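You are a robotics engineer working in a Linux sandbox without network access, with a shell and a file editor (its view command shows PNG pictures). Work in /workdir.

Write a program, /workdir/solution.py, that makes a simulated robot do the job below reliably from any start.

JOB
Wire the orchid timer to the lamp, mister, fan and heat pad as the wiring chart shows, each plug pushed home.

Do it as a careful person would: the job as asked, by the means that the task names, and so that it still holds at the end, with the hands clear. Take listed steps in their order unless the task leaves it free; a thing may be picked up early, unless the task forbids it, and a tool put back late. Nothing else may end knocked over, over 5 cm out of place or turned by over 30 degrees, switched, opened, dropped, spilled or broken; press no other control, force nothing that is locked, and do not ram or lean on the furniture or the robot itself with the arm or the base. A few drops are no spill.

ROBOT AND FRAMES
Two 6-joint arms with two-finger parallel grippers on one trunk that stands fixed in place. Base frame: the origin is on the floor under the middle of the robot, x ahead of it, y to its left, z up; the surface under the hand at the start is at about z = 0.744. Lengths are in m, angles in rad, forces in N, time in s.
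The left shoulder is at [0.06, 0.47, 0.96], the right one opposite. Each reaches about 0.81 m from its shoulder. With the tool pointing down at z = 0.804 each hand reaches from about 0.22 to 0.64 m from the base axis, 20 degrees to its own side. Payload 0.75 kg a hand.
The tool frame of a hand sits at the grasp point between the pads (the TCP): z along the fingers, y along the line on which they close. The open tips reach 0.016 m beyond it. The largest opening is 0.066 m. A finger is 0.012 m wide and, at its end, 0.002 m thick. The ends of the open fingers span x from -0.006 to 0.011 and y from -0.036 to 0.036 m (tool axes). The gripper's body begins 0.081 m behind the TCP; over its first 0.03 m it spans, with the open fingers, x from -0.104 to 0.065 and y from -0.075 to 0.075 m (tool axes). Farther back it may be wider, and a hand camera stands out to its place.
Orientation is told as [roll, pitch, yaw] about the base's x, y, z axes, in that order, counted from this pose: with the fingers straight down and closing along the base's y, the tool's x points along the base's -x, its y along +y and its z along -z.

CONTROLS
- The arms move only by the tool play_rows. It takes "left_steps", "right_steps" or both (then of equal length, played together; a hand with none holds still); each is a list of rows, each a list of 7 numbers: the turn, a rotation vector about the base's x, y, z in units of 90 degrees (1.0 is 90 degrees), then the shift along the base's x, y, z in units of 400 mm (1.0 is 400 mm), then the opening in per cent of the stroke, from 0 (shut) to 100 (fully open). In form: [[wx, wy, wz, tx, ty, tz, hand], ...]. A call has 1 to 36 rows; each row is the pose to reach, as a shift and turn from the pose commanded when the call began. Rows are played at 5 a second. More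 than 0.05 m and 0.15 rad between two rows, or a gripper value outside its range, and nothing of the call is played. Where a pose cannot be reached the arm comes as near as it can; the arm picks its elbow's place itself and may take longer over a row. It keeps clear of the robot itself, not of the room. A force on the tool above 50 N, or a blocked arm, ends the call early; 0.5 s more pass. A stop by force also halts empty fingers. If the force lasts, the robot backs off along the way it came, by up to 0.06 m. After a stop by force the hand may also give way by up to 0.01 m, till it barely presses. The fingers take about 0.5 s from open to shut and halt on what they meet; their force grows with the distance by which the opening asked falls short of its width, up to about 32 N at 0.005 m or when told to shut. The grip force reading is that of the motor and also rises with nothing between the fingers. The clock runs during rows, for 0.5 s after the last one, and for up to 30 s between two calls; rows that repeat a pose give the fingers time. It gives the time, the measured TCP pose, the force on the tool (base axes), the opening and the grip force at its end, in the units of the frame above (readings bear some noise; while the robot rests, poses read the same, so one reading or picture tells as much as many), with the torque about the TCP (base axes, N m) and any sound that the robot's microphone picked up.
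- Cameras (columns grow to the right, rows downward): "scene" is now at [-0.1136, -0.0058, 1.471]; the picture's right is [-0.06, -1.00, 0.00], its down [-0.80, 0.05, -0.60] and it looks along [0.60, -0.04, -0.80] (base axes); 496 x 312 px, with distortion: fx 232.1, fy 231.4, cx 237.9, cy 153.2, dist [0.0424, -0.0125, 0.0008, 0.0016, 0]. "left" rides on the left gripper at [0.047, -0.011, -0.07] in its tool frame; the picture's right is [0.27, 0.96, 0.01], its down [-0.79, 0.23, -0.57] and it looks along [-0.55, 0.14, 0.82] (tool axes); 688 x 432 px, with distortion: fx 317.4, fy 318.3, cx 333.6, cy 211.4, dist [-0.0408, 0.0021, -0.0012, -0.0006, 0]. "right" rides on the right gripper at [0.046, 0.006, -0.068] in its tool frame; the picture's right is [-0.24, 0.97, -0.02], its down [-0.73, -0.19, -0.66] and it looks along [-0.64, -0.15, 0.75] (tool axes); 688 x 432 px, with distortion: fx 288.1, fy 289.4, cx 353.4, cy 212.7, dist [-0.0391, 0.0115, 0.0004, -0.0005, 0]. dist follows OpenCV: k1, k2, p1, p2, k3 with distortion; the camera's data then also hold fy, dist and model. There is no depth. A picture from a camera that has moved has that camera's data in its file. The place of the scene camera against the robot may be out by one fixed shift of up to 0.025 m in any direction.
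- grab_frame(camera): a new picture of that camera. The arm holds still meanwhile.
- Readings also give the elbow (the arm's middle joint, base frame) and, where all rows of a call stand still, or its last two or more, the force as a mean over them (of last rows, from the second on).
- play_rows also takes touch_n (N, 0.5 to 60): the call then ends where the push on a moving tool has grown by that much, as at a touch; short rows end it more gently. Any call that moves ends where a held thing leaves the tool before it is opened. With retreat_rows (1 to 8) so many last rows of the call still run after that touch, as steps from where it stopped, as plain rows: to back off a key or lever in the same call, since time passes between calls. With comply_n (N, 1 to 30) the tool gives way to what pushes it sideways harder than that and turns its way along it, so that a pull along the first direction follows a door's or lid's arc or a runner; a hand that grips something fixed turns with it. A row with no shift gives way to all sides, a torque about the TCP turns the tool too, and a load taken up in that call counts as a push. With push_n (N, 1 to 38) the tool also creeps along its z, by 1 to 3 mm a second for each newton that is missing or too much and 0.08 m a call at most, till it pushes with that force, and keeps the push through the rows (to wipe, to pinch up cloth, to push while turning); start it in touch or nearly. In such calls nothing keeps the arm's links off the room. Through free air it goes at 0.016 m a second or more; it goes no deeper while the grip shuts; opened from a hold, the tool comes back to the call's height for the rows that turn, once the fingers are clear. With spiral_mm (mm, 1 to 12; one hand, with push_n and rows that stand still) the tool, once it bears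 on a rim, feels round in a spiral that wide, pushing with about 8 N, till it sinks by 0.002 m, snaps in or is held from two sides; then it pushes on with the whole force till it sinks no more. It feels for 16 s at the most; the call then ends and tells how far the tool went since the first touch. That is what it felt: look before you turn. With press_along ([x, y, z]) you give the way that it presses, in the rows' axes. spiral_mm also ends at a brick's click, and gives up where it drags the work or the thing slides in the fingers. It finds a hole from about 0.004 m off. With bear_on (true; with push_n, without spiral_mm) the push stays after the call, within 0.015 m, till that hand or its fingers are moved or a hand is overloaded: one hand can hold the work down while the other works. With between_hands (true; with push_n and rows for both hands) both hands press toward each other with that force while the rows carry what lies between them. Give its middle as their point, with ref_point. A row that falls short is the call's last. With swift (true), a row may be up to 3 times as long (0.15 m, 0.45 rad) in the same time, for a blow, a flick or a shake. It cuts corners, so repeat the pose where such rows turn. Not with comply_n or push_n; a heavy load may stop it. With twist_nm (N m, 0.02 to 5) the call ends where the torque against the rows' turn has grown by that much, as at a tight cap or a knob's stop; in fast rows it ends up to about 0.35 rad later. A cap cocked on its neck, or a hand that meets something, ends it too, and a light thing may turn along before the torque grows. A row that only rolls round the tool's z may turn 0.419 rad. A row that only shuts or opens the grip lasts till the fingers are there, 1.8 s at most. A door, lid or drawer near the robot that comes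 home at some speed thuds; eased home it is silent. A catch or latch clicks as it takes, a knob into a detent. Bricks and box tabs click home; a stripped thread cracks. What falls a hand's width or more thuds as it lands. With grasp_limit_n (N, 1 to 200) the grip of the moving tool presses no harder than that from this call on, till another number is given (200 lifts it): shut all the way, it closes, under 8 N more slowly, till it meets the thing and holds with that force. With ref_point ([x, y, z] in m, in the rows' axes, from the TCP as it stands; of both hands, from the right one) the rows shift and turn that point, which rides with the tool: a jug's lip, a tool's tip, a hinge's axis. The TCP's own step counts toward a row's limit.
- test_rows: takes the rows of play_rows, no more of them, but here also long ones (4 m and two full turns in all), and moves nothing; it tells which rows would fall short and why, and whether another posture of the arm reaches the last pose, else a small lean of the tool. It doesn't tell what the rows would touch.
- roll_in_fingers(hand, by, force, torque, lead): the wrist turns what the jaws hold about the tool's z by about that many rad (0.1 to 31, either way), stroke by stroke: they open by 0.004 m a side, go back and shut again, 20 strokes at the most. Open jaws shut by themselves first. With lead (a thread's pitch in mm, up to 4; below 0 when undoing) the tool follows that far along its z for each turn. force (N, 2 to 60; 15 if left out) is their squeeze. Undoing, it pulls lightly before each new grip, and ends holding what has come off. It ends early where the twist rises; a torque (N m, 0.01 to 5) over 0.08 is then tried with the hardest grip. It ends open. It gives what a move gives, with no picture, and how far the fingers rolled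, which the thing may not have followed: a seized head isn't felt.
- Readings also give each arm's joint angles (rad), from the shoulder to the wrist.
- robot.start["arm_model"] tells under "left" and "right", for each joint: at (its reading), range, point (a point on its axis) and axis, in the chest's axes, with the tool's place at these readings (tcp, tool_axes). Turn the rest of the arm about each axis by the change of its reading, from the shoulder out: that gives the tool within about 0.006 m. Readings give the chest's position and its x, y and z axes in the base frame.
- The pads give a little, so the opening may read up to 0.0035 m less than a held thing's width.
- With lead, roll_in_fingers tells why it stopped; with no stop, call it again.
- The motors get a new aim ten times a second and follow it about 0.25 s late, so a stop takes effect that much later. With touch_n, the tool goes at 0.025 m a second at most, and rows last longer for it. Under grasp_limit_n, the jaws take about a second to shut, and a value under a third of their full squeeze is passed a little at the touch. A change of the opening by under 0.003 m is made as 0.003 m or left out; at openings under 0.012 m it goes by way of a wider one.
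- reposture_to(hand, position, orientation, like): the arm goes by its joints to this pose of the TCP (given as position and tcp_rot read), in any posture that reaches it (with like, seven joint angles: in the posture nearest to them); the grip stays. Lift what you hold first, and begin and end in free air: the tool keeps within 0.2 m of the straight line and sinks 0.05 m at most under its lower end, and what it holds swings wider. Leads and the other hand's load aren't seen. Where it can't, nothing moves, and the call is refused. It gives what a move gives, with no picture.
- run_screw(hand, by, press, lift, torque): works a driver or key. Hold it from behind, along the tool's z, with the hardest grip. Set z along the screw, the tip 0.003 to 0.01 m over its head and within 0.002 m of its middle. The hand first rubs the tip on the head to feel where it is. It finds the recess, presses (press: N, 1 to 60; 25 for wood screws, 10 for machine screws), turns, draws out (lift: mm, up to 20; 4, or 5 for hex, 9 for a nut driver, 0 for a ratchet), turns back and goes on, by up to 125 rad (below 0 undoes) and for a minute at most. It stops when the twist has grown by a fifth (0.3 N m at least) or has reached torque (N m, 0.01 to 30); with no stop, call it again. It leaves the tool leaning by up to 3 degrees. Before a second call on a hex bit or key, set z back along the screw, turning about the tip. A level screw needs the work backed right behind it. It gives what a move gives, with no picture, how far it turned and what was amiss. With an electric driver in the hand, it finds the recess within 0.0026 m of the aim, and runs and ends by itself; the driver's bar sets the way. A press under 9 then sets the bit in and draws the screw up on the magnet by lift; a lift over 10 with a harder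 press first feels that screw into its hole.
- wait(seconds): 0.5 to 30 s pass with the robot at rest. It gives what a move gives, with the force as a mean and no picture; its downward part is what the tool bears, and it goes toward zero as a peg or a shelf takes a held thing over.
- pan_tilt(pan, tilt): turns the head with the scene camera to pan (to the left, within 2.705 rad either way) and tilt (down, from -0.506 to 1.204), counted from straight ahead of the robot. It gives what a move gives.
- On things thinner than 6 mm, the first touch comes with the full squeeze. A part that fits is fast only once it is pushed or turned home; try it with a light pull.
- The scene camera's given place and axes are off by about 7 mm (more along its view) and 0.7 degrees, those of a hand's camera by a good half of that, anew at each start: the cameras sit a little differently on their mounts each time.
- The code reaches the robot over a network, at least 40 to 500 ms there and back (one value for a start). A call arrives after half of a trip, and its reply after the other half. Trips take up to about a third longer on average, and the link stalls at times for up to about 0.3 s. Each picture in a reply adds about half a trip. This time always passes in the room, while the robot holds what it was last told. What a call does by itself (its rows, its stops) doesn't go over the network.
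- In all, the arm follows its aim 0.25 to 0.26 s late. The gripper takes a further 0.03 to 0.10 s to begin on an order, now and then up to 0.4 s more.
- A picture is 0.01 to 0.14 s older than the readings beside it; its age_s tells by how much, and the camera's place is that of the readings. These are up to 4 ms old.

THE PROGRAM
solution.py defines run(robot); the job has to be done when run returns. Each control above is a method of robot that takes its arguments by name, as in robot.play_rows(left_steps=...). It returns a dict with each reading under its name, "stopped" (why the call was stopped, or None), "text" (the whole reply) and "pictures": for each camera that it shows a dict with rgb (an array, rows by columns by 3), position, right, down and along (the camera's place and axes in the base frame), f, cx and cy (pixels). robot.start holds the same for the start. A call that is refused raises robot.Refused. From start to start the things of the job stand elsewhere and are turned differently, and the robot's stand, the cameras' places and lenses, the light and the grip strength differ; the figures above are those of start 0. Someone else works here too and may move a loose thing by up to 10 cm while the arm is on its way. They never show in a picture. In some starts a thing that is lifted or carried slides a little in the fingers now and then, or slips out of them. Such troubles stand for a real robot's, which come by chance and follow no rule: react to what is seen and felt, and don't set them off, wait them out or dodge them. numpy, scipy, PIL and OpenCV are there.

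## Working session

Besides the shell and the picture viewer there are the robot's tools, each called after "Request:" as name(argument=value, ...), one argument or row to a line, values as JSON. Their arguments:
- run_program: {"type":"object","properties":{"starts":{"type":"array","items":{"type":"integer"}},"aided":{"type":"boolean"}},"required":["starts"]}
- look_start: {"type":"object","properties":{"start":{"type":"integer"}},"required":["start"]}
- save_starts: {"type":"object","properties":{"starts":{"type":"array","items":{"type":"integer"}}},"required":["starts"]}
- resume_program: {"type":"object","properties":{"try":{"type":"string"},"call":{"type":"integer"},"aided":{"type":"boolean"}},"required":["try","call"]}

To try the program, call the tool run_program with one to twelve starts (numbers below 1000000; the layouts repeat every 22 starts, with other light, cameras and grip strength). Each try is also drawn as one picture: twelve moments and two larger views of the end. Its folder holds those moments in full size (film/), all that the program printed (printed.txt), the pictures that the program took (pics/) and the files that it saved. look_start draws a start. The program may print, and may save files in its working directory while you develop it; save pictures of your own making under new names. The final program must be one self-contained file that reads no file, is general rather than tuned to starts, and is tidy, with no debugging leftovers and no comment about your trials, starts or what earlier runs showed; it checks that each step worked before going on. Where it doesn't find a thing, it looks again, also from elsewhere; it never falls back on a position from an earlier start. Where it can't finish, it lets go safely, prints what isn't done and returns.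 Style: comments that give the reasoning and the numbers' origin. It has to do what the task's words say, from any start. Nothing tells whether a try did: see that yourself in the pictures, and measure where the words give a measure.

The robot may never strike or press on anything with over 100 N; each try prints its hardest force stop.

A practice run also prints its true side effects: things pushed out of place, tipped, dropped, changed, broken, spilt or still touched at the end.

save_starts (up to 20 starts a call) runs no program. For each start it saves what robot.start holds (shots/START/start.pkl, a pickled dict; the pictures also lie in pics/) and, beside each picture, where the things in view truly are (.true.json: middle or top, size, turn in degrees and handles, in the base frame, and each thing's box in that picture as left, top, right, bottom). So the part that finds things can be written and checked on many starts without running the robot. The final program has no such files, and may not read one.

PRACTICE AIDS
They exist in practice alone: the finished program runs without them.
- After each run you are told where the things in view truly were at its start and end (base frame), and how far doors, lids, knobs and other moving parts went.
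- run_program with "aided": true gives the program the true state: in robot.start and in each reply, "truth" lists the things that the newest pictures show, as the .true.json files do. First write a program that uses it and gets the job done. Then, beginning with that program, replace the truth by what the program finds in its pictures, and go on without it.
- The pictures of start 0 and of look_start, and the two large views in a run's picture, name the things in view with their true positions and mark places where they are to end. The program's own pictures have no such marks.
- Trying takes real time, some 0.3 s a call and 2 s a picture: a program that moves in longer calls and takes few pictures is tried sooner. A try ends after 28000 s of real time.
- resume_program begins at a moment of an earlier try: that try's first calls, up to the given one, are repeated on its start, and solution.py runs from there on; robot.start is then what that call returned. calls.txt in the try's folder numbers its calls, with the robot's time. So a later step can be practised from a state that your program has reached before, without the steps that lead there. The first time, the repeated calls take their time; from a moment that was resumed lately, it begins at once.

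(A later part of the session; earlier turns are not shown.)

```bash
cd /workdir && cat src/d_leads.py src/e_close.py
```

```text
# ---------------------------------------------------------------- the leads

# A plug's frame: the origin in the middle of its square body, x toward the pin, z up.
# The sizes are nominal; the plugs grow and shrink with the timer.
BODY = np.array([0.013, 0.0066, 0.0066])  # half sizes
PIN_TIP, TAIL = 0.0226, -0.0226  # the ends of the pin and of the cable's sleeve
CABLE_LENGTH = 0.392  # from sleeve to sleeve, the same for all four leads
TABLE_EDGE = -0.325  # the near edge, in the board's x


class Plug:
    """A plug that lies on the table or, if it has a port, sits in it."""

    def __init__(self, centre, heading, port=None, lean=0.0, pitch=0.0):
        self.centre, self.heading, self.port, self.lean, self.pitch = np.array(centre), heading, port, lean, pitch
        self.sight = UP  # the line along which it was seen; it may lie higher up on that
        self.doubt = 0.0  # how little it looks like a plug; infinite if only its cable tells of it
        self.mate = None  # the plug at the other end of its lead
        self.certainty = 0.0  # by how much the leads would fit worse without that pairing
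        self.cable = np.zeros((0, 3))  # points along the lead, from this end on

    @property
    def axes(self):
        return turn(Z, self.heading) @ turn(Y, self.pitch) @ turn(X, -self.lean)

    def to_base(self, local):
        return self.centre + np.asarray(local) @ self.axes.T

    def to_plug(self, points):
        return (points - self.centre) @ self.axes

    def rules_out(self, centres):
        """Whether a plug with its middle there would have to pass through this one."""
        return length(self.to_plug(centres)[..., :2] / [0.027, 0.0115]) < 1


def plug_in(board, port, lean=0.0):
    """A plug that is home in this port."""
    return Plug(board.to_base(board.ports[port] - [BODY[X] * board.scale, 0, 0]), board.heading, port, lean)


def join(a, b, cable, certainty):
    """Notes two plugs as the ends of one lead, and returns them."""
    a.mate, b.mate, a.cable, b.cable = b, a, cable, cable[::-1]
    a.certainty = b.certainty = certainty
    return [a, b]


def plug_scores(picture, dark, centres, axes, scale):
    """How much the picture looks like a plug at each of these poses: dark
    inside the outline of body and sleeve, bright outside it and beyond the pin."""
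    def darkness(local):
        return np.clip(sample(dark, picture.project(centres[:, None] + local @ axes.transpose(0, 2, 1))), 0.15, 0.9)

    half, eye = BODY * scale, unapply(axes, picture.position - centres)[:, None]
    rim = np.vstack([np.roll(grid(spots, [-1, 1], [-1, 1]), axis, 1)
                     for axis, spots in enumerate([[-0.8, -0.27, 0.27, 0.8], [-0.7, 0.7], [-0.7, 0.7]])])
    outward = np.trunc(rim)
    # An edge is on the outline if just one of its faces is turned to the camera. Seen end on, it counts for little.
    weight = ((eye * outward > half).sum(-1) == 1) * length(eye * outward)
    body = np.average(darkness(rim * half - 0.0014 * outward) - darkness(rim * half + 0.0014 * outward), 1, weight)
    sleeve = grid(np.linspace(TAIL + 0.005, TAIL - 0.007, 4), [0], [0]) * scale
    aside = 0.006 * np.cross(eye, [1, 0, 0]) / length(eye[..., 1:])[..., None]
    around = np.hstack([darkness(sleeve + aside), darkness(sleeve - aside), darkness(-sleeve[2:])])
    inside = darkness(grid([-0.6, 0, 0.6], [-0.4, 0.4], [0]) * half)
    return 0.75 * body + 0.25 * (darkness(sleeve).mean(1) - around.mean(1)) - np.maximum(0.7 - inside.mean(1), 0)


def colourfulness(rgb):
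    return np.ptp(rgb, axis=-1) / (np.max(rgb, -1) + 10.0)


def find_plugs(picture, dark, centres, scale):
    """The plugs that the picture shows with their middles near the given points, as (score, plug)."""
    centres = centres[sample(dark, picture.project(centres)) > 0.5]
    headings = np.tile(np.arange(0, 360, 12) * DEG, len(centres))
    centres = np.repeat(centres, 30, 0)
    scores = plug_scores(picture, dark, centres, turn(Z, headings), scale)
    nudges = grid(*[np.linspace(-0.0018, 0.0018, 7)] * 2, [0], np.arange(-10, 11, 2) * DEG)
    found = []
    while len(scores) and scores.max() > 0.17:
        tried = np.r_[centres[scores.argmax()], headings[scores.argmax()]] + nudges
        fine = plug_scores(picture, dark, tried[:, :3], turn(Z, tried[:, 3]), scale)
        plug = Plug(tried[fine.argmax(), :3], wrap(tried[fine.argmax(), 3]))
        plug.sight = (picture.position - plug.centre) / (picture.position - plug.centre)[Z]
        # Beside another cable it can be unclear which end is which; then both readings are kept.
        scores[plug.rules_out(centres) & ((np.cos(headings - plug.heading) > -0.7) | (scores < scores.max() - 0.08))] = 0
        patch = cv2.getRectSubPix(picture.rgb, (5, 5), tuple(picture.project(plug.centre)))
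        if colourfulness(patch.mean((0, 1))) < 0.42:
            found.append((fine.max(), plug))
    return found


def view_quality(arm, joints, points):
    """How well views show points of the table: 1 from straight above, falling
    to 0 at 50 degrees aslant, and 0 behind the fingers."""
    sight = arm.camera_pose(joints)[0] - points
    steepness = np.maximum(1 - length(sight[..., :2]) / sight[..., Z] / np.tan(50 * DEG), 0)
    return steepness * arm.unmasked(arm.would_see(joints, points), 6)


def survey_views(arms, board):
    """Few views from above that together show the table before the board, as (arm, joints). They differ from call to call."""
    cells = board.to_base(grid(np.arange(-0.36, -0.015, 0.02), np.arange(-0.48, 0.49, 0.02), [-PORT_HEIGHT]))
    views, qualities = [], []
    for arm in arms:
        options = grid(np.array([-60, -30, 0, 30, 60]) * DEG, np.array([-30, -15, 0]) * DEG,
                       np.array([0, 15, 30]) * DEG * arm.side, [0.24, 0.32, 0.40],
                       np.arange(-0.05, 0.5, 0.1) * arm.side, [board.origin[Z] + 0.31])
        axes = hand_axes(*options[:, :3].T)
        position = np.random.normal(options[:, 3:], [0.01, 0.02, 0]) - axes @ arm.mount_position
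        joints = arm.joints_for(position, axes)
        joints = joints[comfortable(joints) & board.well_clear(position, axes)]
        views += [(arm, posture) for posture in joints]
        qualities.append(np.minimum(view_quality(arm, joints[:, None], cells) / 0.3, 1))
    qualities = np.vstack(qualities)
    chosen, covered = [], np.zeros(len(cells))
    while True:
        gains = np.maximum(qualities - covered, 0).sum(1)
        if gains.max() < 3:
            return [views[i] for i in sorted(chosen)]
        chosen.append(gains.argmax())
        covered = np.maximum(covered, qualities[chosen[-1]])


def first_few(keys, count):
    """The indices, in order, of the first few rows of each kind; rows are of a kind if they round alike."""
    kinds = np.round(keys).astype(np.int64) @ 4096 ** np.arange(keys.shape[1])
    order = np.argsort(kinds, kind="stable")
    rank = np.arange(len(kinds)) - np.searchsorted(kinds[order], kinds[order])
    return np.sort(order[rank < count])


class Survey:
    """The plugs and the run of the leads, from pictures taken from above."""

    CELL, LEVEL, STEP = 0.0015, 0.003, 0.005
    CORNER = np.array([-0.40, -0.54, -PORT_HEIGHT - 0.003])  # of the mapped space, in the board's frame
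    SHAPE = (15, 290, 720)  # levels, and cells along the board's x and y

    def __init__(self, board, views):
        self.board, self.plugs = board, []
        self.cells = board.to_base(self.CORNER + self.CELL * grid(range(self.SHAPE[1]), range(self.SHAPE[2]), [0]))
        self.cells = self.cells.reshape(self.SHAPE[1:] + (3,))
        self.pictures = [picture for _, picture in views]
        self.darks = [arm.darkness(picture, 0.35) for arm, picture in views]
        self.qualities = np.array([view_quality(arm, picture.joints, self.cells) for arm, picture in views], np.float32)
        self.dark = self.fill_space()
        self.clutter = self.other_things()

    def fill_space(self):
        """Darkness in the space over the table. A cable that hangs in the air shows
        at different places in different views; they agree at its true height."""
        total, weight = np.zeros(self.SHAPE, np.float32), np.zeros(self.SHAPE, np.float32)
        for picture, dark, quality in zip(self.pictures, self.darks, self.qualities):
            flat = np.dstack([np.clip(sample(dark, picture.project(self.cells)), 0, 1) * quality ** 2, quality ** 2])
            x, y, z = self.board.to_board(picture.position) - self.CORNER
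            for level in range(self.SHAPE[0]):
                # Seen from the camera, a higher level is the lowest one shrunk about the point under it.
                shrink = level * self.LEVEL / z
                change = np.array([[1 - shrink, 0, shrink * y / self.CELL], [0, 1 - shrink, shrink * x / self.CELL]])
                lifted = cv2.warpAffine(flat, change, self.SHAPE[:0:-1])
                total[level] += lifted[..., 0]
                weight[level] += lifted[..., 1]
        # Over the table's edge and under the robot's platform a cable may or may not be.
        unknown = (self.board.to_board(self.cells)[..., X] < TABLE_EDGE) | (self.cells[..., X] < 0.15) | (weight[2] < 1e-6)
        dark = total / np.maximum(weight, 1e-6)
        dark[:, unknown] = np.outer(np.arange(self.SHAPE[0]) == 2, np.clip(dark[2, unknown], 0.6, 0.75))
        return dark

    def shows(self, plug):
        """Whether it is dark where this plug should be."""
        x, y, z = (self.board.to_board(plug.centre) - self.CORNER) / [self.CELL, self.CELL, self.LEVEL]
        return self.dark[round(z), round(x), round(y)] > 0.6

    def loose_plugs(self, seated):
        """What may be plugs on the table, the likeliest first. Each is judged in the best view of it."""
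        found = []
        best_view = ndimage.minimum_filter(self.qualities, (1, 25, 25)) + 0.01 * self.qualities
        best_view = np.where(best_view.max(0) > 0, best_view.argmax(0), -1)
        depth = self.board.to_board(self.cells)[..., X]
        middles = self.cells + (0.003 + BODY[Z]) * UP
        known = np.reshape([plug.to_base(grid(np.linspace(TAIL, BODY[X], 8), [0], [0])) for plug in seated], (-1, 3))
        for index, (picture, dark) in enumerate(zip(self.pictures, self.darks)):
            thick = ndimage.distance_transform_edt(sample(dark, picture.project(middles)) > 0.5) * self.CELL > 0.0044
            places = middles[thick & (best_view == index) & (depth > TABLE_EDGE) & (depth < 0)]
            found += [(score, plug) for score, plug in find_plugs(picture, dark, places, self.board.scale)
                      if np.all(length(picture.project(plug.centre) - picture.project(known)) > 8)]
        plugs = []
        for score, plug in sorted(found, key=lambda item: -item[0]):
            if not any(other.rules_out(plug.centre) and np.cos(other.heading - plug.heading) > -0.5 for other in plugs):
                plug.doubt = 40 * max(0.45 - score, 0)
                plugs.append(plug)
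        return plugs

    def other_things(self):
        """Points of whatever is much redder or greener than the table."""
        cells, best = self.cells[::3, ::3] + 0.015 * UP, self.qualities[:, ::3, ::3]
        depth = self.board.to_board(cells)[..., X]
        odd = np.zeros(cells.shape[:2], bool)
        for index, picture in enumerate(self.pictures):
            red, green, _ = np.log(blur(picture.rgb, 1.5) + 25).transpose(2, 0, 1)
            hue = sample(red - green, picture.project(cells))
            table = (best[index] > 0) & (depth > TABLE_EDGE) & (depth < -0.02)
            odd |= table & (best.argmax(0) == index) & (abs(hue - np.median(hue[table])) > 0.45)
        return cells[odd]

    def trace(self, plug):
        """Follows the cable from a plug along all smooth dark ways at once.
        Returns {other plug: (cost, points)} for the best way to each plug reached,
        and under None the best way of a cable's length, wherever it ends."""
        turns, climbs = grid(np.arange(-4, 5) * 0.075, [-1, 0, 1]).T
        cell = np.array([self.CELL, self.CELL, self.LEVEL])
        others = [other for other in self.plugs if other is not plug]
        tails = self.board.to_board(np.array([end.to_base([TAIL * self.board.scale, 0, 0]) for end in [plug] + others]))
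        arrivals = np.array([other.heading for other in others]) - self.board.heading
        points, heading, cost = tails[:1], np.array([plug.heading - self.board.heading + np.pi]), np.zeros(1)
        history, ways = [(points, [0])], {}

        def way_to(state):
            way = []
            for earlier, parents in reversed(history):
                way.append(earlier[state])
                state = parents[state]
            return self.board.to_base(way[::-1])

        for step in range(1, int(1.06 * CABLE_LENGTH / self.STEP)):
            parent = np.repeat(np.arange(len(cost)), len(turns))
            heading = (heading[:, None] + turns).ravel()
            points = points[parent] + np.c_[self.STEP * np.cos(heading), self.STEP * np.sin(heading),
                                            self.LEVEL * np.tile(climbs, len(cost))]
            index = (points - self.CORNER) / cell
            dark = ndimage.map_coordinates(self.dark, index.T[[Z, X, Y]], order=1)
            cost = (cost[:, None] + 12 * turns ** 2 + 0.15 * abs(climbs)).ravel() + 6 * np.maximum(0.9 - dark, 0) ** 2
            # Keep the cheapest of like states, and a few states at each place, so that side branches live on.
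            keep = np.argsort(cost)[:np.count_nonzero(cost < cost.min() + 14)]
            keep = keep[first_few(np.c_[index[keep], heading[keep] / 0.1], 1)]
            keep = keep[first_few(np.c_[points[keep, :2] / 0.008, heading[keep] / 0.6], 10)][:1500]
            points, heading, cost = points[keep], heading[keep], cost[keep]
            history.append((points, parent[keep]))
            if step == round(CABLE_LENGTH / self.STEP):
                ways[None] = cost[0], way_to(0)
            if step * self.STEP < 0.9 * CABLE_LENGTH:
                continue
            rest = unapply(turn(Z, heading)[:, None], tails[1:] - points[:, None])
            total = (cost[:, None] + (rest[..., Y] / 0.003) ** 2 + 4 * wrap(arrivals - heading[:, None]) ** 2
                     + 0.15 * abs(rest[..., Z]) / self.LEVEL + ((step * self.STEP + rest[..., X] - CABLE_LENGTH) / 0.005) ** 2)
            total[length(rest[..., :2]) > 0.006] = np.inf
            for other, state, least in zip(others, total.argmin(0), total.min(0)):
                if least < ways.get(other, [np.inf])[0]:
                    ways[other] = least, way_to(state)
        return ways

    def pair_up(self, seated, earlier):
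        """Finds the loose plugs, settles which plugs share a lead, and drops what turns out to be
        no plug. Pairs among the earlier plugs that still lie where they did keep their certainty."""
        self.plugs = (seated + self.loose_plugs(seated))[:14]
        self.found = list(self.plugs)  #DEV
        ways = {plug: self.trace(plug) for plug in self.plugs}
        same = {plug: old for plug in self.plugs for old in earlier
                if length(plug.centre - old.centre) < 0.01 and abs(wrap(plug.heading - old.heading)) < 25 * DEG}
        leads = []
        for a, b in itertools.combinations(self.plugs, 2):
            forth, back = ways[a].get(b, (np.inf, None)), ways[b].get(a, (np.inf, None))
            cost, cable = forth if forth[0] <= back[0] else (back[0], back[1][::-1])
            known = min(same[a].certainty, 30) if a in same and b in same and same[a].mate is same[b] else 0
            if known and cost > 50:
                cost, cable = 50, ways[a][None][1]
            # A lead is believed if it costs under 70; a plain one costs about 10.
            if cost + a.doubt + b.doubt < 70:
                leads.append((cost + a.doubt + b.doubt - 70 - known / 2, a, b, cable, known))
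        choices = [(0, [], set())]
        for index, (cost, a, b, *_) in enumerate(leads):
            used = {plug for plug in self.plugs if plug.port is None
                    and any(end.port is None and end.rules_out(plug.centre) and plug.rules_out(end.centre) for end in (a, b))}
            choices += [(total + cost, chosen + [index], ends | used | {a, b}) for total, chosen, ends in choices
                        if len(chosen) < len(TIMER_PORTS) and not ends & {a, b}]
        least, best, ends = min(choices, key=lambda choice: choice[0])
        plugs = []
        for index in best:
            _, a, b, cable, known = leads[index]
            margin = min(total for total, chosen, _ in choices if index not in chosen) - least
            plugs += join(a, b, cable, max(margin - known, min(margin, known)))
            a.cost = b.cost = _ + 70  #DEV
        for plug in self.plugs:
            if plug not in ends and (plug.port is not None or (plug.doubt < 3 and len(plugs) < len(PORTS))):
                cable = ways[plug][None][1]
                along = (cable[-1] - cable[-4]) * [1, 1, 0]
                hidden = Plug(cable[-1] - TAIL * along / length(along), np.arctan2(along[Y], along[X]))
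                hidden.doubt = np.inf
                plugs += join(plug, hidden, cable, 0.0)
        self.plugs = plugs


# ---------------------------------------------------------------- a plug from close by

class Pose:
    """A plug's middle and axes, in the base frame or in a tool's."""

    def __init__(self, centre, axes):
        self.centre, self.axes = centre, axes

    def point(self, local):
        return self.centre + np.asarray(local) @ self.axes.T

    def moved(self, change):
        """Shifted along and turned about its own axes."""
        return Pose(self.point(change[..., :3]), self.axes @ Rotation.from_rotvec(change[..., 3:]).as_matrix())

    def in_tool(self, position, axes):
        return Pose((self.centre - position) @ axes, axes.T @ self.axes)

    def in_base(self, position, axes):
        return Pose(position + axes @ self.centre, axes @ self.axes)

    def angles(self):
        """The heading and the pitch of the plug's axis."""
        x, y, z = self.axes[:, X]
        return np.arctan2(y, x), -np.arcsin(z)

    def tool_pose(self, centre, axes):
        """Where the tool that has this hold must be to give the plug that pose."""
        axes = axes @ np.swapaxes(self.axes, -1, -2)
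        return centre - apply(axes, self.centre), axes


def plug_outline(picture, pose, scale):
    """Points of the plug's frame that lie on its outline in the picture, and the outward
    normals there. Its black parts are the body, with edges rounded by 1.2 mm, and the conical sleeve."""
    ball = grid(*[[-1, -0.4, 0.4, 1]] * 3)
    body = grid(*[[-1, 1]] * 3)[:, None] * (BODY - 0.0012) + 0.0013 * ball / length(ball)[:, None]
    ring = turn(X, np.arange(0, 360, 15) * DEG)[..., Y]
    sleeve = np.vstack([0.0042 * ring - [BODY[X], 0, 0], 0.00275 * ring + [TAIL, 0, 0]])
    hulls = []
    for corners in (scale * body.reshape(-1, 3), scale * sleeve):
        pixels = picture.project(pose.point(corners)).astype(np.float32)
        order = cv2.convexHull(pixels, returnPoints=False)[:, 0]
        hulls.append((corners[order], pixels[order]))
    points, normals = [], []
    for (corners, pixels), (_, other) in zip(hulls, hulls[::-1]):
        for i, side in enumerate(pixels - np.roll(pixels, 1, 0)):
            for share in np.arange(1, length(side), 2) / length(side):
                if cv2.pointPolygonTest(other, tuple(pixels[i] - share * side), True) < -4:
                    points.append(corners[i] + share * (corners[i - 1] - corners[i]))
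                    normals.append(side[::-1] * [1, -1] / length(side))
    points, normals = np.reshape(points, (-1, 3)), np.reshape(normals, (-1, 2))
    clear_of_cable = points[:, X] > scale * TAIL + 0.001
    return points[clear_of_cable], normals[clear_of_cable]


def likely_changes(arm, pictures, guess, spread, scale):
    """Changes to the guess, in units of the spread, that explain the dark shapes in the
    pictures better and better. The best of many random poses breed the next ones."""
    best = np.zeros((150, 6))
    yield best[0]
    darks = [np.where(picture.free_view > 1, arm.darkness(picture, length(picture.position - guess.centre)), 0.5)
             for picture in pictures]
    for jitter in (1.2, 0.6, 0.4, 0.3, 0.2, 0.1):
        changes = np.random.normal(np.repeat(best, 40, 0), jitter)
        poses = guess.moved(changes @ spread)
        scores = np.mean([plug_scores(*view, poses.centre, poses.axes, scale) for view in zip(pictures, darks)], 0)
        best = changes[np.argsort(0.004 * length(changes) ** 2 - scores)[:40]]
        yield best[0]


def fit_plug(arm, pictures, guess, spread, scale):
    """Fits a plug's outline to the edges in an arm's pictures. Each row of the spread is a way in which
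    the guess may be off, as a shift and a turn. Returns the pose and the share of the outline found."""
    # What is round a plug is brighter than it, or more colourful.
    images = [blur(picture.value + np.ptp(picture.rgb, axis=2), 0.7) for picture in pictures]

    def misses(change):
        pose = guess.moved(change @ spread)
        return np.concatenate([((picture.project(pose.point(points)) - edges) * normals).sum(1) - arm.glare
                               for picture, points, normals, edges in matches])

    def residuals(change):
        miss = misses(change)
        return np.r_[change, weight * miss / (1 + (3 * miss / reach) ** 2) ** 0.4]

    fits = []
    for change in likely_changes(arm, pictures, guess, spread, scale):
        for reach in (8, 5, 3, 3):
            pose, matches, weights = guess.moved(change @ spread), [], []
            for picture, image in zip(pictures, images):
                points, normals = plug_outline(picture, pose, scale)
                pixels = picture.project(pose.point(points))
                shown = sample(picture.free_view, pixels + 2 * normals) > 2
                edges, contrast = find_edges(image, pixels[shown], normals[shown], reach)
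                matches.append((picture, points[shown], normals[shown], edges))
                weights.append(np.clip(4 * contrast / (sample(image, edges) + 10) - 0.5, 0, 1))
            weight = np.concatenate(weights)
            change = optimize.least_squares(residuals, change, method="lm").x
        share = weight @ (abs(misses(change)) < 1.2) / (len(weight) + 1)
        fits.append((share - 0.01 * change @ change, guess.moved(change @ spread), share))
        if share > 0.93:
            break
    return max(fits, key=lambda fit: fit[0])[1:]
```

```bash
cd /workdir && cat src/f_plan.py
```

```text
# ---------------------------------------------------------------- what to do next

TILTS = np.arange(-10, 36, 2.5) * DEG
LEANS = np.arange(-35, 36, 5) * DEG
NARROW = 0.021  # the opening that takes a plug with 4 mm to spare on each side

# The arm takes the plug with this hold, at the grasp (the plug itself or a place on its cable), and pushes
# it into the port if the step is direct. If not, or if that fails, it lays the plug down at the spot.
Step = collections.namedtuple("Step", "cost arm plug hold grasp spot port direct", defaults=[None] * 7)


def hold_at(tilt, backward=False):
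    """The hold on a plug that is taken off the table with the finger tips just touching it.
    The pads then bear a little behind the body's middle, which leaves its front free."""
    axes = np.swapaxes(hand_axes(np.pi * backward, tilt), -1, -2)
    pad, down = np.array([0, 0, 0.0105]), -axes[..., Z]
    lowest = np.max(down @ (np.array([[0.011, 0, 0.016], [-0.0015, 0, 0.016]]) - pad).T, -1)
    return Pose(pad + (lowest - BODY[Z])[..., None] * down, axes)


def strain(arm, position, axes):
    """A cost for working at these poses: 0 if easy, infinite if the arm cannot get there and away again."""
    joints = arm.joints_for(position, axes)
    cost = (np.maximum((joints[..., 2] - 1.0) / -0.2, 0) ** 2 + np.maximum((joints[..., 4] - 0.5) / -0.15, 0) ** 2
            + np.maximum((abs(joints[..., 3]) - 1.2) / 0.6, 0) ** 2)
    away = [arm.joints_for(position + 0.05 * way, axes) for way in (UP, -axes[..., Z])]
    return np.where(comfortable(np.array(away + [joints])).all(0), cost, np.inf)


def crowding(clearance, least, ample):
    """A cost that rises from 0 at ample clearance to 2 at the least that will do, and is infinite below."""
    return np.where(clearance < least, np.inf, 2 * np.maximum((ample - clearance) / (ample - least), 0) ** 2)


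def cheapest(steps):
    return min(steps, key=lambda step: step.cost, default=Step(np.inf))


class Planner:
    """Chooses the next step from a survey. The longer the job has stalled, the
    more it puts up with, and the more chance has a say, so that it tries something else."""

    def __init__(self, survey, arms, solids, wiring, stalls):
        self.board, self.plugs, self.arms, self.stalls = survey.board, survey.plugs, arms, stalls
        self.partner = dict(wiring + [pair[::-1] for pair in wiring])
        self.seated = {plug.port: plug for plug in self.plugs if plug.port is not None}
        self.loose = [plug for plug in self.plugs if plug.port is None]
        self.table = self.board.origin[Z] - PORT_HEIGHT
        box = grid(np.linspace(-0.03, 0.012, 8), [-0.007, 0.007], [-0.007, 0.007])
        self.solids = {port: plug.to_base(box) for port, plug in self.seated.items()}
        self.solids["room"] = np.vstack([solids, survey.clutter, survey.clutter + 0.015 * UP])

    def whim(self, *shape):
        return 3 * max(self.stalls - 1, 0) * np.random.random(shape)

    # What a pose of the hand costs.

    def litter(self, but, stretch):
        """The ground plan of the loose plugs and the cables, but for one plug and a stretch of its cable.
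        The sides of the fingers would brush these aside; only their tips must not come down on them."""
        outline = np.vstack([grid(np.linspace(-1, 1, 6), [-1, 1], [0]) * (BODY - 0.002), grid([-0.018, 0.019], [0], [0])])
        points = [plug.to_base(outline) for plug in self.loose if plug is not but] + [np.delete(but.cable, stretch, 0)]
        points += [plug.cable[:len(plug.cable) // 2 + 1] for plug in self.plugs if but not in (plug, plug.mate)]
        return np.vstack(points) * [1, 1, 0] + (self.table + 0.004) * UP

    def cost_at(self, arm, position, axes, port=None):
        solids = np.vstack([points for name, points in self.solids.items() if name != port])
        near = solids[length(solids - position.reshape(-1, 3)[0]) < 0.25]
        lowest = position[..., Z] + np.min(axes[..., Z, :] @ BODY_CORNERS.T, -1)
        return strain(arm, position, axes) + crowding(
            np.minimum(hand_clearance(position, axes, NARROW, near), lowest - self.table - 0.005), 0.001, 0.008)

    def table_costs(self, arm, holds, thing, litter):
        """The cost of each of these holds on something that lies on the table."""
        position, axes = holds.tool_pose(thing.centre, thing.axes)
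        least = -0.002 * max(self.stalls - 2, 0)
        return self.cost_at(arm, position, axes) + crowding(hand_clearance(position, axes, NARROW, litter), least, 0.004)

    def lean_costs(self, arm, holds, port):
        """The cost of each lean of the hand, with these holds on a plug that sits in the port."""
        position, axes = holds.tool_pose(plug_in(self.board, port).centre, self.board.axes @ turn(X, -LEANS))
        return self.cost_at(arm, position, axes, port) + (LEANS / 0.5) ** 2

    @functools.lru_cache(16)
    def port_costs(self, arm, port):
        """The cost of each tilt and lean of the hand at the port."""
        # The waist is the softest joint, so the push should have little lever about it.
        lever = self.board.to_board(arm.shoulder)[Y] - PORTS[port, Y]
        return self.lean_costs(arm, hold_at(TILTS[:, None]), port) + (lever / 0.4) ** 4 + ((TILTS[:, None] - 0.38) / 0.25) ** 2

    def lean_for(self, arm, hold, port):
        costs = self.lean_costs(arm, hold, port)
        if costs.min() == np.inf:
            raise Trouble("a plug sat too badly in the fingers to reach its port")
        return LEANS[costs.argmin()]

    # The kinds of step.

    def seating(self, plug, port):
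        """The best way to take a loose plug straight to a port."""
        steps = []
        for arm in self.arms if plug.doubt < np.inf else ():
            at_port = self.port_costs(arm, port).min(1)
            # The hold may come out a little different, so the next tilts should do as well.
            costs = (self.table_costs(arm, hold_at(TILTS), plug, self.litter(plug, slice(4))) + self.whim(len(TILTS))
                     + at_port + 3 * np.isinf(ndimage.maximum_filter(at_port, 3)))
            steps.append(Step(costs.min(), arm, plug, hold_at(TILTS[costs.argmin()]), plug, plug, port, True))
        return cheapest(steps)

    def takings(self, plug):
        """All ways to get hold of a plug. Where the fingers cannot get at a loose one, its cable will do."""
        if plug.port is not None:
            return [Step(min(cost, 1000), arm, plug, hold_at(tilt), plug) for arm in self.arms
                    for tilt, cost in zip(TILTS, np.min(self.port_costs(arm, plug.port) + 50 * abs(LEANS - plug.lean), 1))]
        grasps = [(plug.doubt / 2 + self.whim(), plug, slice(4))]
        for index in range(3, len(plug.cable) // 2, 2):
            along = plug.cable[index - 1] - plug.cable[index + 1]
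            grasp = Plug([*plug.cable[index, :2], self.table + BODY[Z]], np.arctan2(along[Y], along[X]))
            grasps.append((6 + 0.3 * index + self.whim(), grasp, slice(max(index - 6, 0), index + 7)))
        tilts = TILTS[:14:3]
        return [Step(extra + cost + 3 * backward + abs(tilt - 0.15), arm, plug, hold_at(tilt, backward), grasp)
                for (extra, grasp, stretch), arm, backward in itertools.product(grasps, self.arms, (False, True))
                for tilt, cost in zip(tilts, self.table_costs(arm, hold_at(tilts, backward), grasp, self.litter(plug, stretch)))]

    def shifting(self, plug, port):
        """The best way to lay a plug on a free spot, pointing at the board, from which it can go to the port."""
        litter = self.litter(plug, slice(50))
        options = grid(np.arange(-0.22, -0.07, 0.02), np.arange(-0.32, 0.33, 0.02), [BODY[Z] - PORT_HEIGHT], [-0.7, 0, 0.7])
        centres = self.board.to_base(options[:, :3])
        room = cKDTree(np.vstack([litter, *self.solids.values()])[:, :2]).query(centres[:, :2])[0]
        costs = (150 * np.maximum(0.045 - room, 0) + 5 * length(options[:, :3] - PORTS[port]) + abs(options[:, 3])
                 + 100 * np.maximum(0.07 - length(centres - plug.centre), 0))
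        if plug.mate.port is not None:
            costs[length(centres - plug.mate.centre) > CABLE_LENGTH - 0.08] = np.inf
        spots = [(costs[i], Plug(centres[i], self.board.heading + options[i, 3])) for i in costs.argsort()[:200]]

        @functools.cache
        def onward(spot):
            return min(np.min(self.table_costs(arm, hold_at(TILTS), spot, litter)[:, None] + self.port_costs(arm, port),
                              initial=20) for arm in self.arms) / 2

        best = Step(np.inf)
        for step in sorted(self.takings(plug), key=lambda step: step.cost)[:25]:
            for cost, spot in spots:
                if step.cost + cost < best.cost:
                    cost += step.cost + strain(step.arm, *step.hold.tool_pose(spot.centre, spot.axes))
                    if cost < best.cost and cost + onward(spot) < best.cost:
                        best = step._replace(cost=cost + onward(spot), spot=spot, port=port)
        return best

    def amended(self, step):
        """The step for the same arm, now that the plug's pose is known from close by."""
        self.arms = [step.arm]
        new = self.seating(step.plug, step.port) if step.direct else Step(np.inf)
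        new = new if new.cost < np.inf else self.shifting(step.plug, step.port)
        if new.cost == np.inf:
            raise Trouble("a plug lay so that the hand could not take it")
        return new

    # The choice.

    def miswired(self):
        """Seated plugs that are known to share a lead, or a line of the chart, with the wrong one."""
        return [plug for port, plug in self.seated.items() if plug.certainty > 4 and plug.mate.port != self.partner[port]
                and (plug.mate.port is not None or self.partner[port] in self.seated)]

    def effort(self, plug, port):
        """What it takes to wire a lead with this end in this port, with stops on the way if need be."""
        ends = (plug, port), (plug.mate, self.partner[port])
        effort = sum(min(self.seating(end, to).cost, 10) + 15 * length(self.board.to_board(end.centre) - PORTS[to]) for end, to in ends)
        # With its ends the wrong way round, the cable would be left with a loop in it.
        along = np.diff(plug.cable, axis=0)
        winding = (wrap(np.diff(np.arctan2(along[:, Y], along[:, X]))).sum()
                   + wrap(plug.heading - self.board.heading) - wrap(plug.mate.heading - self.board.heading))
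        return effort + 10 * ((winding > 0) != (port < self.partner[port]))

    def errands(self):
        """The (plug, port) pairs that are still to do, the best first."""
        errands = [(plug.mate, self.partner[port]) for port, plug in self.seated.items()
                   if self.partner[port] not in self.seated and plug.mate.port is None]
        leads = [a for a, b in itertools.combinations(self.loose, 2) if a.mate is b]
        lines = [(port, self.partner[port]) for port in TIMER_PORTS if not {port, self.partner[port]} & set(self.seated)]
        if leads and lines:
            efforts = np.array([[[self.effort(plug, port) for port in line] for line in lines] for plug in leads])
            for lead, line in zip(*optimize.linear_sum_assignment(efforts.min(2))):
                port = lines[line][efforts[lead, line].argmin()]
                errands += [(leads[lead], port), (leads[lead].mate, self.partner[port])]

        def rank(errand):
            """A lead that is begun is finished first. Then come plugs near
            the board, and last those whose cable would come to lie on other plugs."""
            plug, port = errand
            places = np.reshape([self.board.to_board(other.centre) for other in self.loose if plug not in (other, other.mate)], (-1, 1, 3))
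            buried = np.all(abs(places - PORTS[[port, self.partner[port]]])[..., :2] < [0.13, 0.03], -1).sum()
            return (min(self.seating(plug, port).cost, 30) / 3 + 3 * buried - 20 * self.board.to_board(plug.centre)[X]
                    + min(plug.doubt, 5) + 25 * (plug.mate.port is None) + 2 * self.whim())
        return sorted(errands, key=rank)

    def next_step(self, faulty):
        """Faulty plugs come out first; those of the units rather than the timer's, where there is less room."""
        for plug in sorted(faulty, key=lambda plug: plug.port in TIMER_PORTS):
            step = self.shifting(plug, plug.port)
            if step.cost < np.inf:
                return step
        for plug, port in self.errands():
            # Where leads overlap so that a second end is in doubt, moving it shows whose it is.
            sure = plug.mate.port is None or len(self.loose) == 1 or plug.certainty > 9 - 3 * self.stalls
            step = self.seating(plug, port) if sure and self.stalls % 4 != 3 else Step(np.inf)
            step = step if step.cost < np.inf else self.shifting(plug, port)
            if step.cost < np.inf:
                return step
        raise Trouble("no plug that is still to go in was found within reach")
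```

```bash
cd /workdir && cat src/g_job.py
```

```text
# ---------------------------------------------------------------- a held plug at its port

class Plugging:
    """Works a held plug into a port, or out of it. Places are those of the pin's tip,
    counted from the port's mouth along the board's axes."""

    def __init__(self, arm, hold, board, port, lean):
        self.arm, self.hold, self.board, self.lean = arm, hold, board, lean
        self.mouth = board.to_base(board.ports[port])
        self.tip = np.array([PIN_TIP * board.scale, 0, 0])
        self.steer = np.zeros(3)  # the sideways force that keeps the pin on its line
        self.snapped = False

    def tool_pose(self, *place):
        return self.hold.tool_pose(self.mouth + self.board.axes @ (place - self.tip), self.board.axes @ turn(X, -self.lean))

    def pin(self):
        return (self.arm.point(self.hold.point(self.tip)) - self.mouth) @ self.board.axes

    def play(self, aim, rows):
        """Goes over to a new aim, listening for the plug. Tells whether the arm got through."""
        reply = self.arm.play(np.linspace(self.arm.aim, aim, rows + 1)[1:])
        self.snapped |= "snap" in reply["text"] or "click" in reply["text"]
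        return not reply["stopped"]

    def press(self, force, line, advance=0.002):
        """Presses along the port's axis, with the pin on this line. Aiming deeper would not do:
        the joints differ so in stiffness that the force would point far off the axis. So each
        joint is led by just what its share of the force takes."""
        arm, point = self.arm, self.hold.point(self.tip)
        self.steer[1:] = np.clip(self.steer[1:] + (line - self.pin()[1:]) * [300, 500], -4, 4)
        aim = arm.aim_for(arm.joints, arm.joints_for(*self.tool_pose(self.pin()[X] + advance, *line)))
        # An arm that trails its aim by 0.08 m counts as blocked. Short of that, the force
        # is turned toward the line from the shoulder, along which the arm is stiff.
        forces = self.steer + force * grid([1], -arm.side * np.arange(0, 0.8, 0.02), [0])
        aims = aim + np.array([arm.bend(point, self.board.axes @ each) for each in forces])
        through = self.play(aims[np.maximum(length(arm.pose(aims)[0] - arm.pose()[0]), 0.07).argmin()], 2)
        note("push", arm=arm.name, force=force, tip=self.pin(), felt=arm.force @ self.board.axes, lag=arm.aim - arm.joints, steer=self.steer.copy(), offset=line)  #DEV
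        return through

    def ease(self):
        self.play(self.arm.joints + self.arm.lead(self.arm.joints, 0), 5)
        note("ease", tip=self.pin(), felt=self.arm.force @ self.board.axes)  #DEV

    def find_mouth(self):
        """Brings the pin up lightly and, if it bears on the housing, feels round
        in a spiral till it sinks in. Returns the line on which it did, or None."""
        self.arm.settle(*self.tool_pose(-0.003, 0, 0), 0.002)
        for count in range(22):
            line = 0.0007 * np.sqrt(max(count - 4, 0)) * np.array([np.cos(2.4 * count), np.sin(2.4 * count)])
            self.press(min(count, 5), line)
            if self.pin()[X] > 0.002:
                return line
        return None

    def push_home(self):
        """Pushes harder and harder till the plug snaps in, which takes some 20 N. It stops
        short of the arm's force limit, and where the plug is seen to slip in the fingers."""
        line = self.find_mouth()
        for force in range(7, 41, 3) if line is not None else ():
            if (self.snapped or length(self.pin()[1:]) > 0.005 or self.pin()[X] > 0.015
                    or length(self.arm.force) > 46 or not self.press(force, line)):
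                break
        if not self.snapped: note("in", call=self.arm.look().call)  #DEV
        self.ease()

    def back_out(self):
        """Pulls harder and harder till the pin is free; in small steps, as the arm springs back when it is."""
        for force in range(0, 30, 2):
            if self.pin()[X] < 0.001 or not self.press(-force, self.pin()[1:], -0.002):
                break
        self.arm.move(*self.tool_pose(min(self.pin()[X], -0.015), 0, 0), 0.05)


# ---------------------------------------------------------------- the job

class Job:
    def __init__(self, robot):
        self.robot = robot
        self.arms = [Arm(robot, name) for name in ("left", "right")]
        self.board = self.wiring = self.views = None
        self.plugs = []  # as last seen, or as last left
        self.snapped = {}  # the ports in which a plug was heard to snap home, with its lean

    # Getting about.

    def solids(self):
        platform = grid([0.14], np.arange(-0.6, 0.6, 0.01), [0.84])  # its front edge
        return np.vstack([platform, board_solids(self.board)]) if self.board else platform

    def travel(self, arm, goal, speed=0.16):
        """Takes an arm to these joints, with a detour toward the robot if the straight
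        way passes close to something. The other arm makes way first."""
        for other in self.arms:
            if other is not arm and goal is not arm.rest:
                self.park(other)
        solids = self.solids()

        def clearances(way):
            path = np.vstack([arm.path(a, b, 0.15) for a, b in zip([arm.joints] + way, way)])
            return hand_clearance(*arm.pose(path), arm.opening, solids)

        way, direct = [goal], clearances([goal])
        enough = min(0.02, direct[0] - 0.002, direct[-1] - 0.002)
        if direct.min() < enough:
            position, axes = arm.forward((arm.joints + goal) / 2)
            detours = arm.inverse(position + grid([0, -0.05, -0.1, -0.15], [0], [0, 0.04]), axes)
            way = max([way] + [[detour, goal] for detour in detours[comfortable(detours)]],
                      key=lambda way: min(clearances(way).min(), enough))
            note("detour", room=clearances(way).min(), direct=direct.min(), enough=enough)  #DEV
        for posture in way:
            arm.go(posture, speed)

    def park(self, arm):
        if abs(arm.joints - arm.rest).max() > 0.1:
            self.travel(arm, arm.rest)

    def look_from(self, arm, joints):
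        arm.opening = FULL_OPENING
        self.travel(arm, joints)
        return arm.look()

    # Finding things.

    def scene_views(self):
        """Pictures from the head: as it stands, and then turned this way and that."""
        for pose in (None, (0.0, 0.8), (0.25, 0.95), (-0.25, 0.95), (0.0, 0.6)):
            if pose:
                self.robot.pan_tilt(pan=pose[0], tilt=pose[1])
            yield Picture(self.robot.grab_frame(camera="scene")["pictures"]["scene"])

    def calibrate(self, rough):
        """Calibrates both arms on the ports of a board that is roughly known. Tells whether that worked."""
        calibration = Calibration(rough, self.arms)
        self.board = rough
        for arm in self.arms:
            pictures, used = [], 0
            while used < 8:
                views = calibration.telling_views(arm, [picture.joints for picture in pictures], 3)
                if not views or len(pictures) >= 18:
                    self.park(arm)
                    return False
                pictures += [self.look_from(arm, joints) for joints in views]
                arm.find_fingers(pictures)
                used = calibration.fit(arm, pictures)
                self.board = calibration.board
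        return True

    def chart_views(self, scene):
        yield scene
        for arm in self.arms:
            yield self.look_from(arm, chart_view(arm, self.board))
            self.park(arm)
        yield from self.scene_views()

    def get_bearings(self):
        for arm in self.arms:
            arm.anchor()
            self.park(arm)
        for scene in self.scene_views():
            rough = find_board(scene)
            if rough and self.calibrate(rough):
                break
        else:
            raise Trouble("the timer and its ports were not found")
        self.wiring = next(filter(None, (read_chart(picture, self.board) for picture in self.chart_views(scene))), None)
        if not self.wiring:
            raise Trouble("the wiring chart could not be read")
        self.views = survey_views(self.arms, self.board)
        note("cal", board=self.board.values, arms=[(a.errors, a.camera_shift, a.glare, a.black) for a in self.arms], wiring=self.wiring)  #DEV

    def look_at(self, plug, arms, holds):
        """A picture of a plug from a little above and aside of where one of
        these arms would have one of these holds on it. Returns the arm as well."""
        views, solids = [], self.solids()
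        for arm, hold in itertools.product(arms, holds):
            position, axes = hold.tool_pose(plug.centre, plug.axes)
            places = position + 0.02 * UP + grid([0, 0.015, 0.03], [-0.045, -0.025, 0, 0.025, 0.045], [-0.045]) @ axes.T
            joints = arm.joints_for(places, axes)
            ends = arm.would_see(joints[:, None], plug.to_base(grid([TAIL, 0, PIN_TIP], [0], [0])))
            merit = (10 * comfortable(joints) + 300 * np.minimum(hand_clearance(places, axes, FULL_OPENING, solids), 0.012)
                     + np.minimum(sample(arm.free_view, ends).min(1) / 30, 1) + 20 * abs(plug.to_plug(places)[:, Y]))
            views += [(value + 0.2 * np.random.random(), arm, posture) for value, posture in zip(merit, joints)]
        _, arm, joints = max(views, key=lambda view: view[0])
        return arm, self.look_from(arm, joints)

    def gap(self, plug):
        """How far a plug in its port is seen to stand out, or None if there is none."""
        arm, picture = self.look_at(plug_in(self.board, plug.port), self.arms, map(hold_at, TILTS[6::3]))
        pose, share = fit_plug(arm, [picture], Pose(plug.centre, plug.axes),
                               np.diag([0.004, 0.0005, 0.0005, 0.2, 0.08, 0.05]), self.board.scale)
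        note("home", arm=arm.name, port=plug.port, call=picture.call, gap=-plug.to_plug(pose.centre)[X], share=share, centre=pose.centre, axes=pose.axes)  #DEV
        return -plug.to_plug(pose.centre)[X] if share > 0.45 else None

    def survey(self):
        """Looks the table over. Ports that do not look as they were left get a close
        look, and so do all once all are filled. Returns the survey and the plugs that are not home."""
        # The arm that is already out looks first.
        order = sorted(self.views, key=lambda view: -abs(view[0].joints - view[0].rest).max())
        survey = Survey(self.board, [(arm, self.look_from(arm, joints)) for arm, joints in order])
        seated, faulty, last_look = [], [], len(self.snapped) == len(PORTS)
        for port in range(len(PORTS)):
            plug = plug_in(self.board, port, self.snapped.get(port, 0.0))
            expected, shown = port in self.snapped, survey.shows(plug)
            gap = self.gap(plug) if last_look or shown != expected else None
            # The close look is good to about a millimetre.
            if not shown if gap is None else gap > 0.004:
                self.snapped.pop(port, None)
            if port in self.snapped or gap is not None:
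                seated.append(plug)
                faulty += [plug] * (port not in self.snapped)
        survey.pair_up(seated, self.plugs)
        self.plugs = survey.plugs
        note("survey", views=[(a.name, p.call) for (a, _), p in zip(order, survey.pictures)], plugs=[(p.centre, p.heading, p.port, self.plugs.index(p.mate), p.certainty, p.cable, p.doubt, p.lean, p.sight) for p in self.plugs])  #DEV
        return survey, faulty

    # Handling a plug.

    def locate(self, arm, plug, pictures):
        """Takes a plug's pose from close pictures. Its cable may hold it nose down, or another one prop it up."""
        spread = np.diag([0.003, 0.003, 0, 0.2, 0.25, 0.12])
        spread[Z, :3] = 0.006 * plug.sight @ plug.axes
        pose, share = fit_plug(arm, pictures, Pose(plug.centre, plug.axes), spread, self.board.scale)
        note("fit", arm=arm.name, centre=pose.centre, axes=pose.axes, share=share, calls=[p.call for p in pictures])  #DEV
        if share < 0.45:
            raise Trouble("a plug was not where it had been seen")
        plug.centre, (plug.heading, plug.pitch) = pose.centre, pose.angles()

    def pick(self, arm, plug, hold, pictures):
        """Takes a plug, closing in on it by sight. Returns the hold that it got."""
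        position, axes = hold.tool_pose(plug.centre, plug.axes)
        if abs(arm.joints_for(position, axes) - arm.joints).max() > 0.6:
            self.travel(arm, arm.joints_for(position + 0.05 * UP, axes))
        arm.opening = NARROW
        for height in (0.018, 0.002):
            arm.settle(*hold.tool_pose(plug.centre + height * UP, plug.axes), 0.0015)
            pictures.append(arm.look())
            self.locate(arm, plug, pictures)
        arm.move(*hold.tool_pose(plug.centre - 0.001 * UP, plug.axes))
        arm.grip(0)
        if not 0.009 < arm.width < 0.0145:
            raise Trouble("the fingers did not close on the plug alone")
        hold = Pose(plug.centre, plug.axes).in_tool(*arm.pose())
        # The pads have centred the plug and squared it up.
        along = hold.axes[:, X] * [1, 0, 1] / length(hold.axes[::2, X])
        across = [0, np.sign(hold.axes[Y, Y]), 0]
        note("hold", arm=arm.name, centre=hold.centre, axes=hold.axes, width=arm.width)  #DEV
        return Pose(hold.centre * [1, 0, 1], np.array([along, across, np.cross(along, across)]).T)

    def pinch(self, arm, place, hold):
        """Takes a cable, with the finger tips pressed lightly on the table."""
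        position, axes = hold.tool_pose(place.centre, place.axes)
        arm.opening = NARROW
        self.travel(arm, arm.joints_for(position + 0.05 * UP, axes))
        arm.settle(position + 0.012 * UP, axes, 0.002)
        arm.move(position - 0.003 * UP, axes, 0.06)
        arm.grip(0)
        note("pinch", arm=arm.name, width=arm.width, call=arm.look().call)  #DEV
        return hold

    def rise(self, arm):
        position, axes = arm.pose()
        arm.move(position + 0.025 * (UP - axes[:, Z]), axes, 0.1)

    def check_hold(self, arm, hold):
        """The hold as the hand's camera shows it. Between the pads a plug can slide and pitch."""
        picture = arm.look()
        pose, share = fit_plug(arm, [picture], hold.in_base(*arm.pose(picture.joints)),
                               np.diag([0.003, 0.0003, 0.002, 0.005, 0.12, 0.005]), self.board.scale)
        seen = pose.in_tool(*arm.pose(picture.joints))  #DEV
        note("check", arm=arm.name, call=picture.call, before=(hold.centre, hold.axes), centre=seen.centre, axes=seen.axes, share=share)  #DEV
        if share < 0.45 or arm.width < 0.009:
            raise Trouble("a plug slipped in the fingers")
        return pose.in_tool(*arm.pose(picture.joints))

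    def lay_down(self, step):
        position, axes = step.hold.tool_pose(step.spot.centre, step.spot.axes)
        self.travel(step.arm, step.arm.joints_for(position + 0.045 * UP, axes), 0.12)
        step.arm.move(position + 0.002 * UP, axes, 0.06)
        step.plug.centre, step.plug.heading = step.spot.centre, step.spot.heading

    def seat(self, planner, step, hold):
        arm, plug = step.arm, step.plug
        for _ in range(3):
            plugging = Plugging(arm, hold, self.board, step.port, planner.lean_for(arm, hold, step.port))
            self.travel(arm, arm.joints_for(*plugging.tool_pose(-0.03, 0, 0.025)), 0.12)
            arm.settle(*plugging.tool_pose(-0.012, 0, 0), 0.002)
            note("front", arm=arm.name, port=step.port, tilt=np.arctan2(hold.axes[Z, X], -hold.axes[X, X]), lean=plugging.lean)  #DEV
            before = plugging.pin()
            hold = plugging.hold = self.check_hold(arm, hold)
            if length(plugging.pin() - before) < 0.003:
                break
        plugging.push_home()
        if not plugging.snapped:
            plugging.back_out()
            raise Trouble("a plug did not snap home")
        self.snapped[step.port] = plugging.lean
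        plug.centre, plug.heading, plug.port = plug_in(self.board, step.port).centre, self.board.heading, step.port

    def carry_out(self, planner, step):
        """Whatever happens, it ends with the plug set down and the fingers clear of it."""
        arm, plug, pictures = step.arm, step.plug, []
        if step.grasp is plug:
            pictures.append(self.look_at(plug, [arm], [step.hold])[1])
            self.locate(arm, plug, pictures)
            step = planner.amended(step)
        print(LOG[0], arm.name[0], step.port if step.direct else "pull" if plug.port is not None else "shift" if step.grasp is plug else "drag", end="; ")  #DEV
        note("step", arm=arm.name, port=step.port, direct=step.direct, plug=(plug.centre, plug.heading, plug.port), grasp=step.grasp.centre, spot=(step.spot.centre, step.spot.heading), cost=step.cost)  #DEV
        try:
            hold = self.pick(arm, plug, step.hold, pictures) if step.grasp is plug else self.pinch(arm, step.grasp, step.hold)
            if plug.port is not None:
                self.snapped.pop(plug.port, None)
                Plugging(arm, hold, self.board, plug.port, plug.lean).back_out()
                plug.port = None
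            try:
                self.rise(arm)
                if step.direct:
                    self.seat(planner, step, hold)
            finally:
                if plug.port is None and (arm.width > 0.002 or step.grasp is not plug):
                    self.lay_down(step)
        finally:
            if arm.opening == 0:
                arm.grip(NARROW)
            if arm.opening == NARROW:
                self.rise(arm)

    def work(self):
        """Looks, does one step, and looks again, until all plugs are seen to be home and rightly paired."""
        self.get_bearings()
        stalls, most = 0, -1
        while stalls < 12:
            stalls, most = (0, len(self.snapped)) if len(self.snapped) > most else (stalls + 1, most)
            if stalls > 1:
                self.views = survey_views(self.arms, self.board)
            try:
                survey, faulty = self.survey()
                planner = Planner(survey, self.arms, self.solids(), self.wiring, stalls)
                faulty += planner.miswired()
                if len(self.snapped) == len(PORTS) and not faulty:
                    return
                self.carry_out(planner, planner.next_step(faulty))
            except Trouble as trouble:
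                print(f"Looking again: {trouble}.")
                note("trouble", text=str(trouble))  #DEV
        raise Trouble("a dozen steps in a row got no further")


def run(robot):
    job = Job(robot)
    try:
        job.work()
        print("All eight plugs are home, as the chart shows.")
    except Trouble as trouble:
        print(f"Not finished: {trouble}.")
    finally:
        for arm in job.arms:
            job.park(arm)
```

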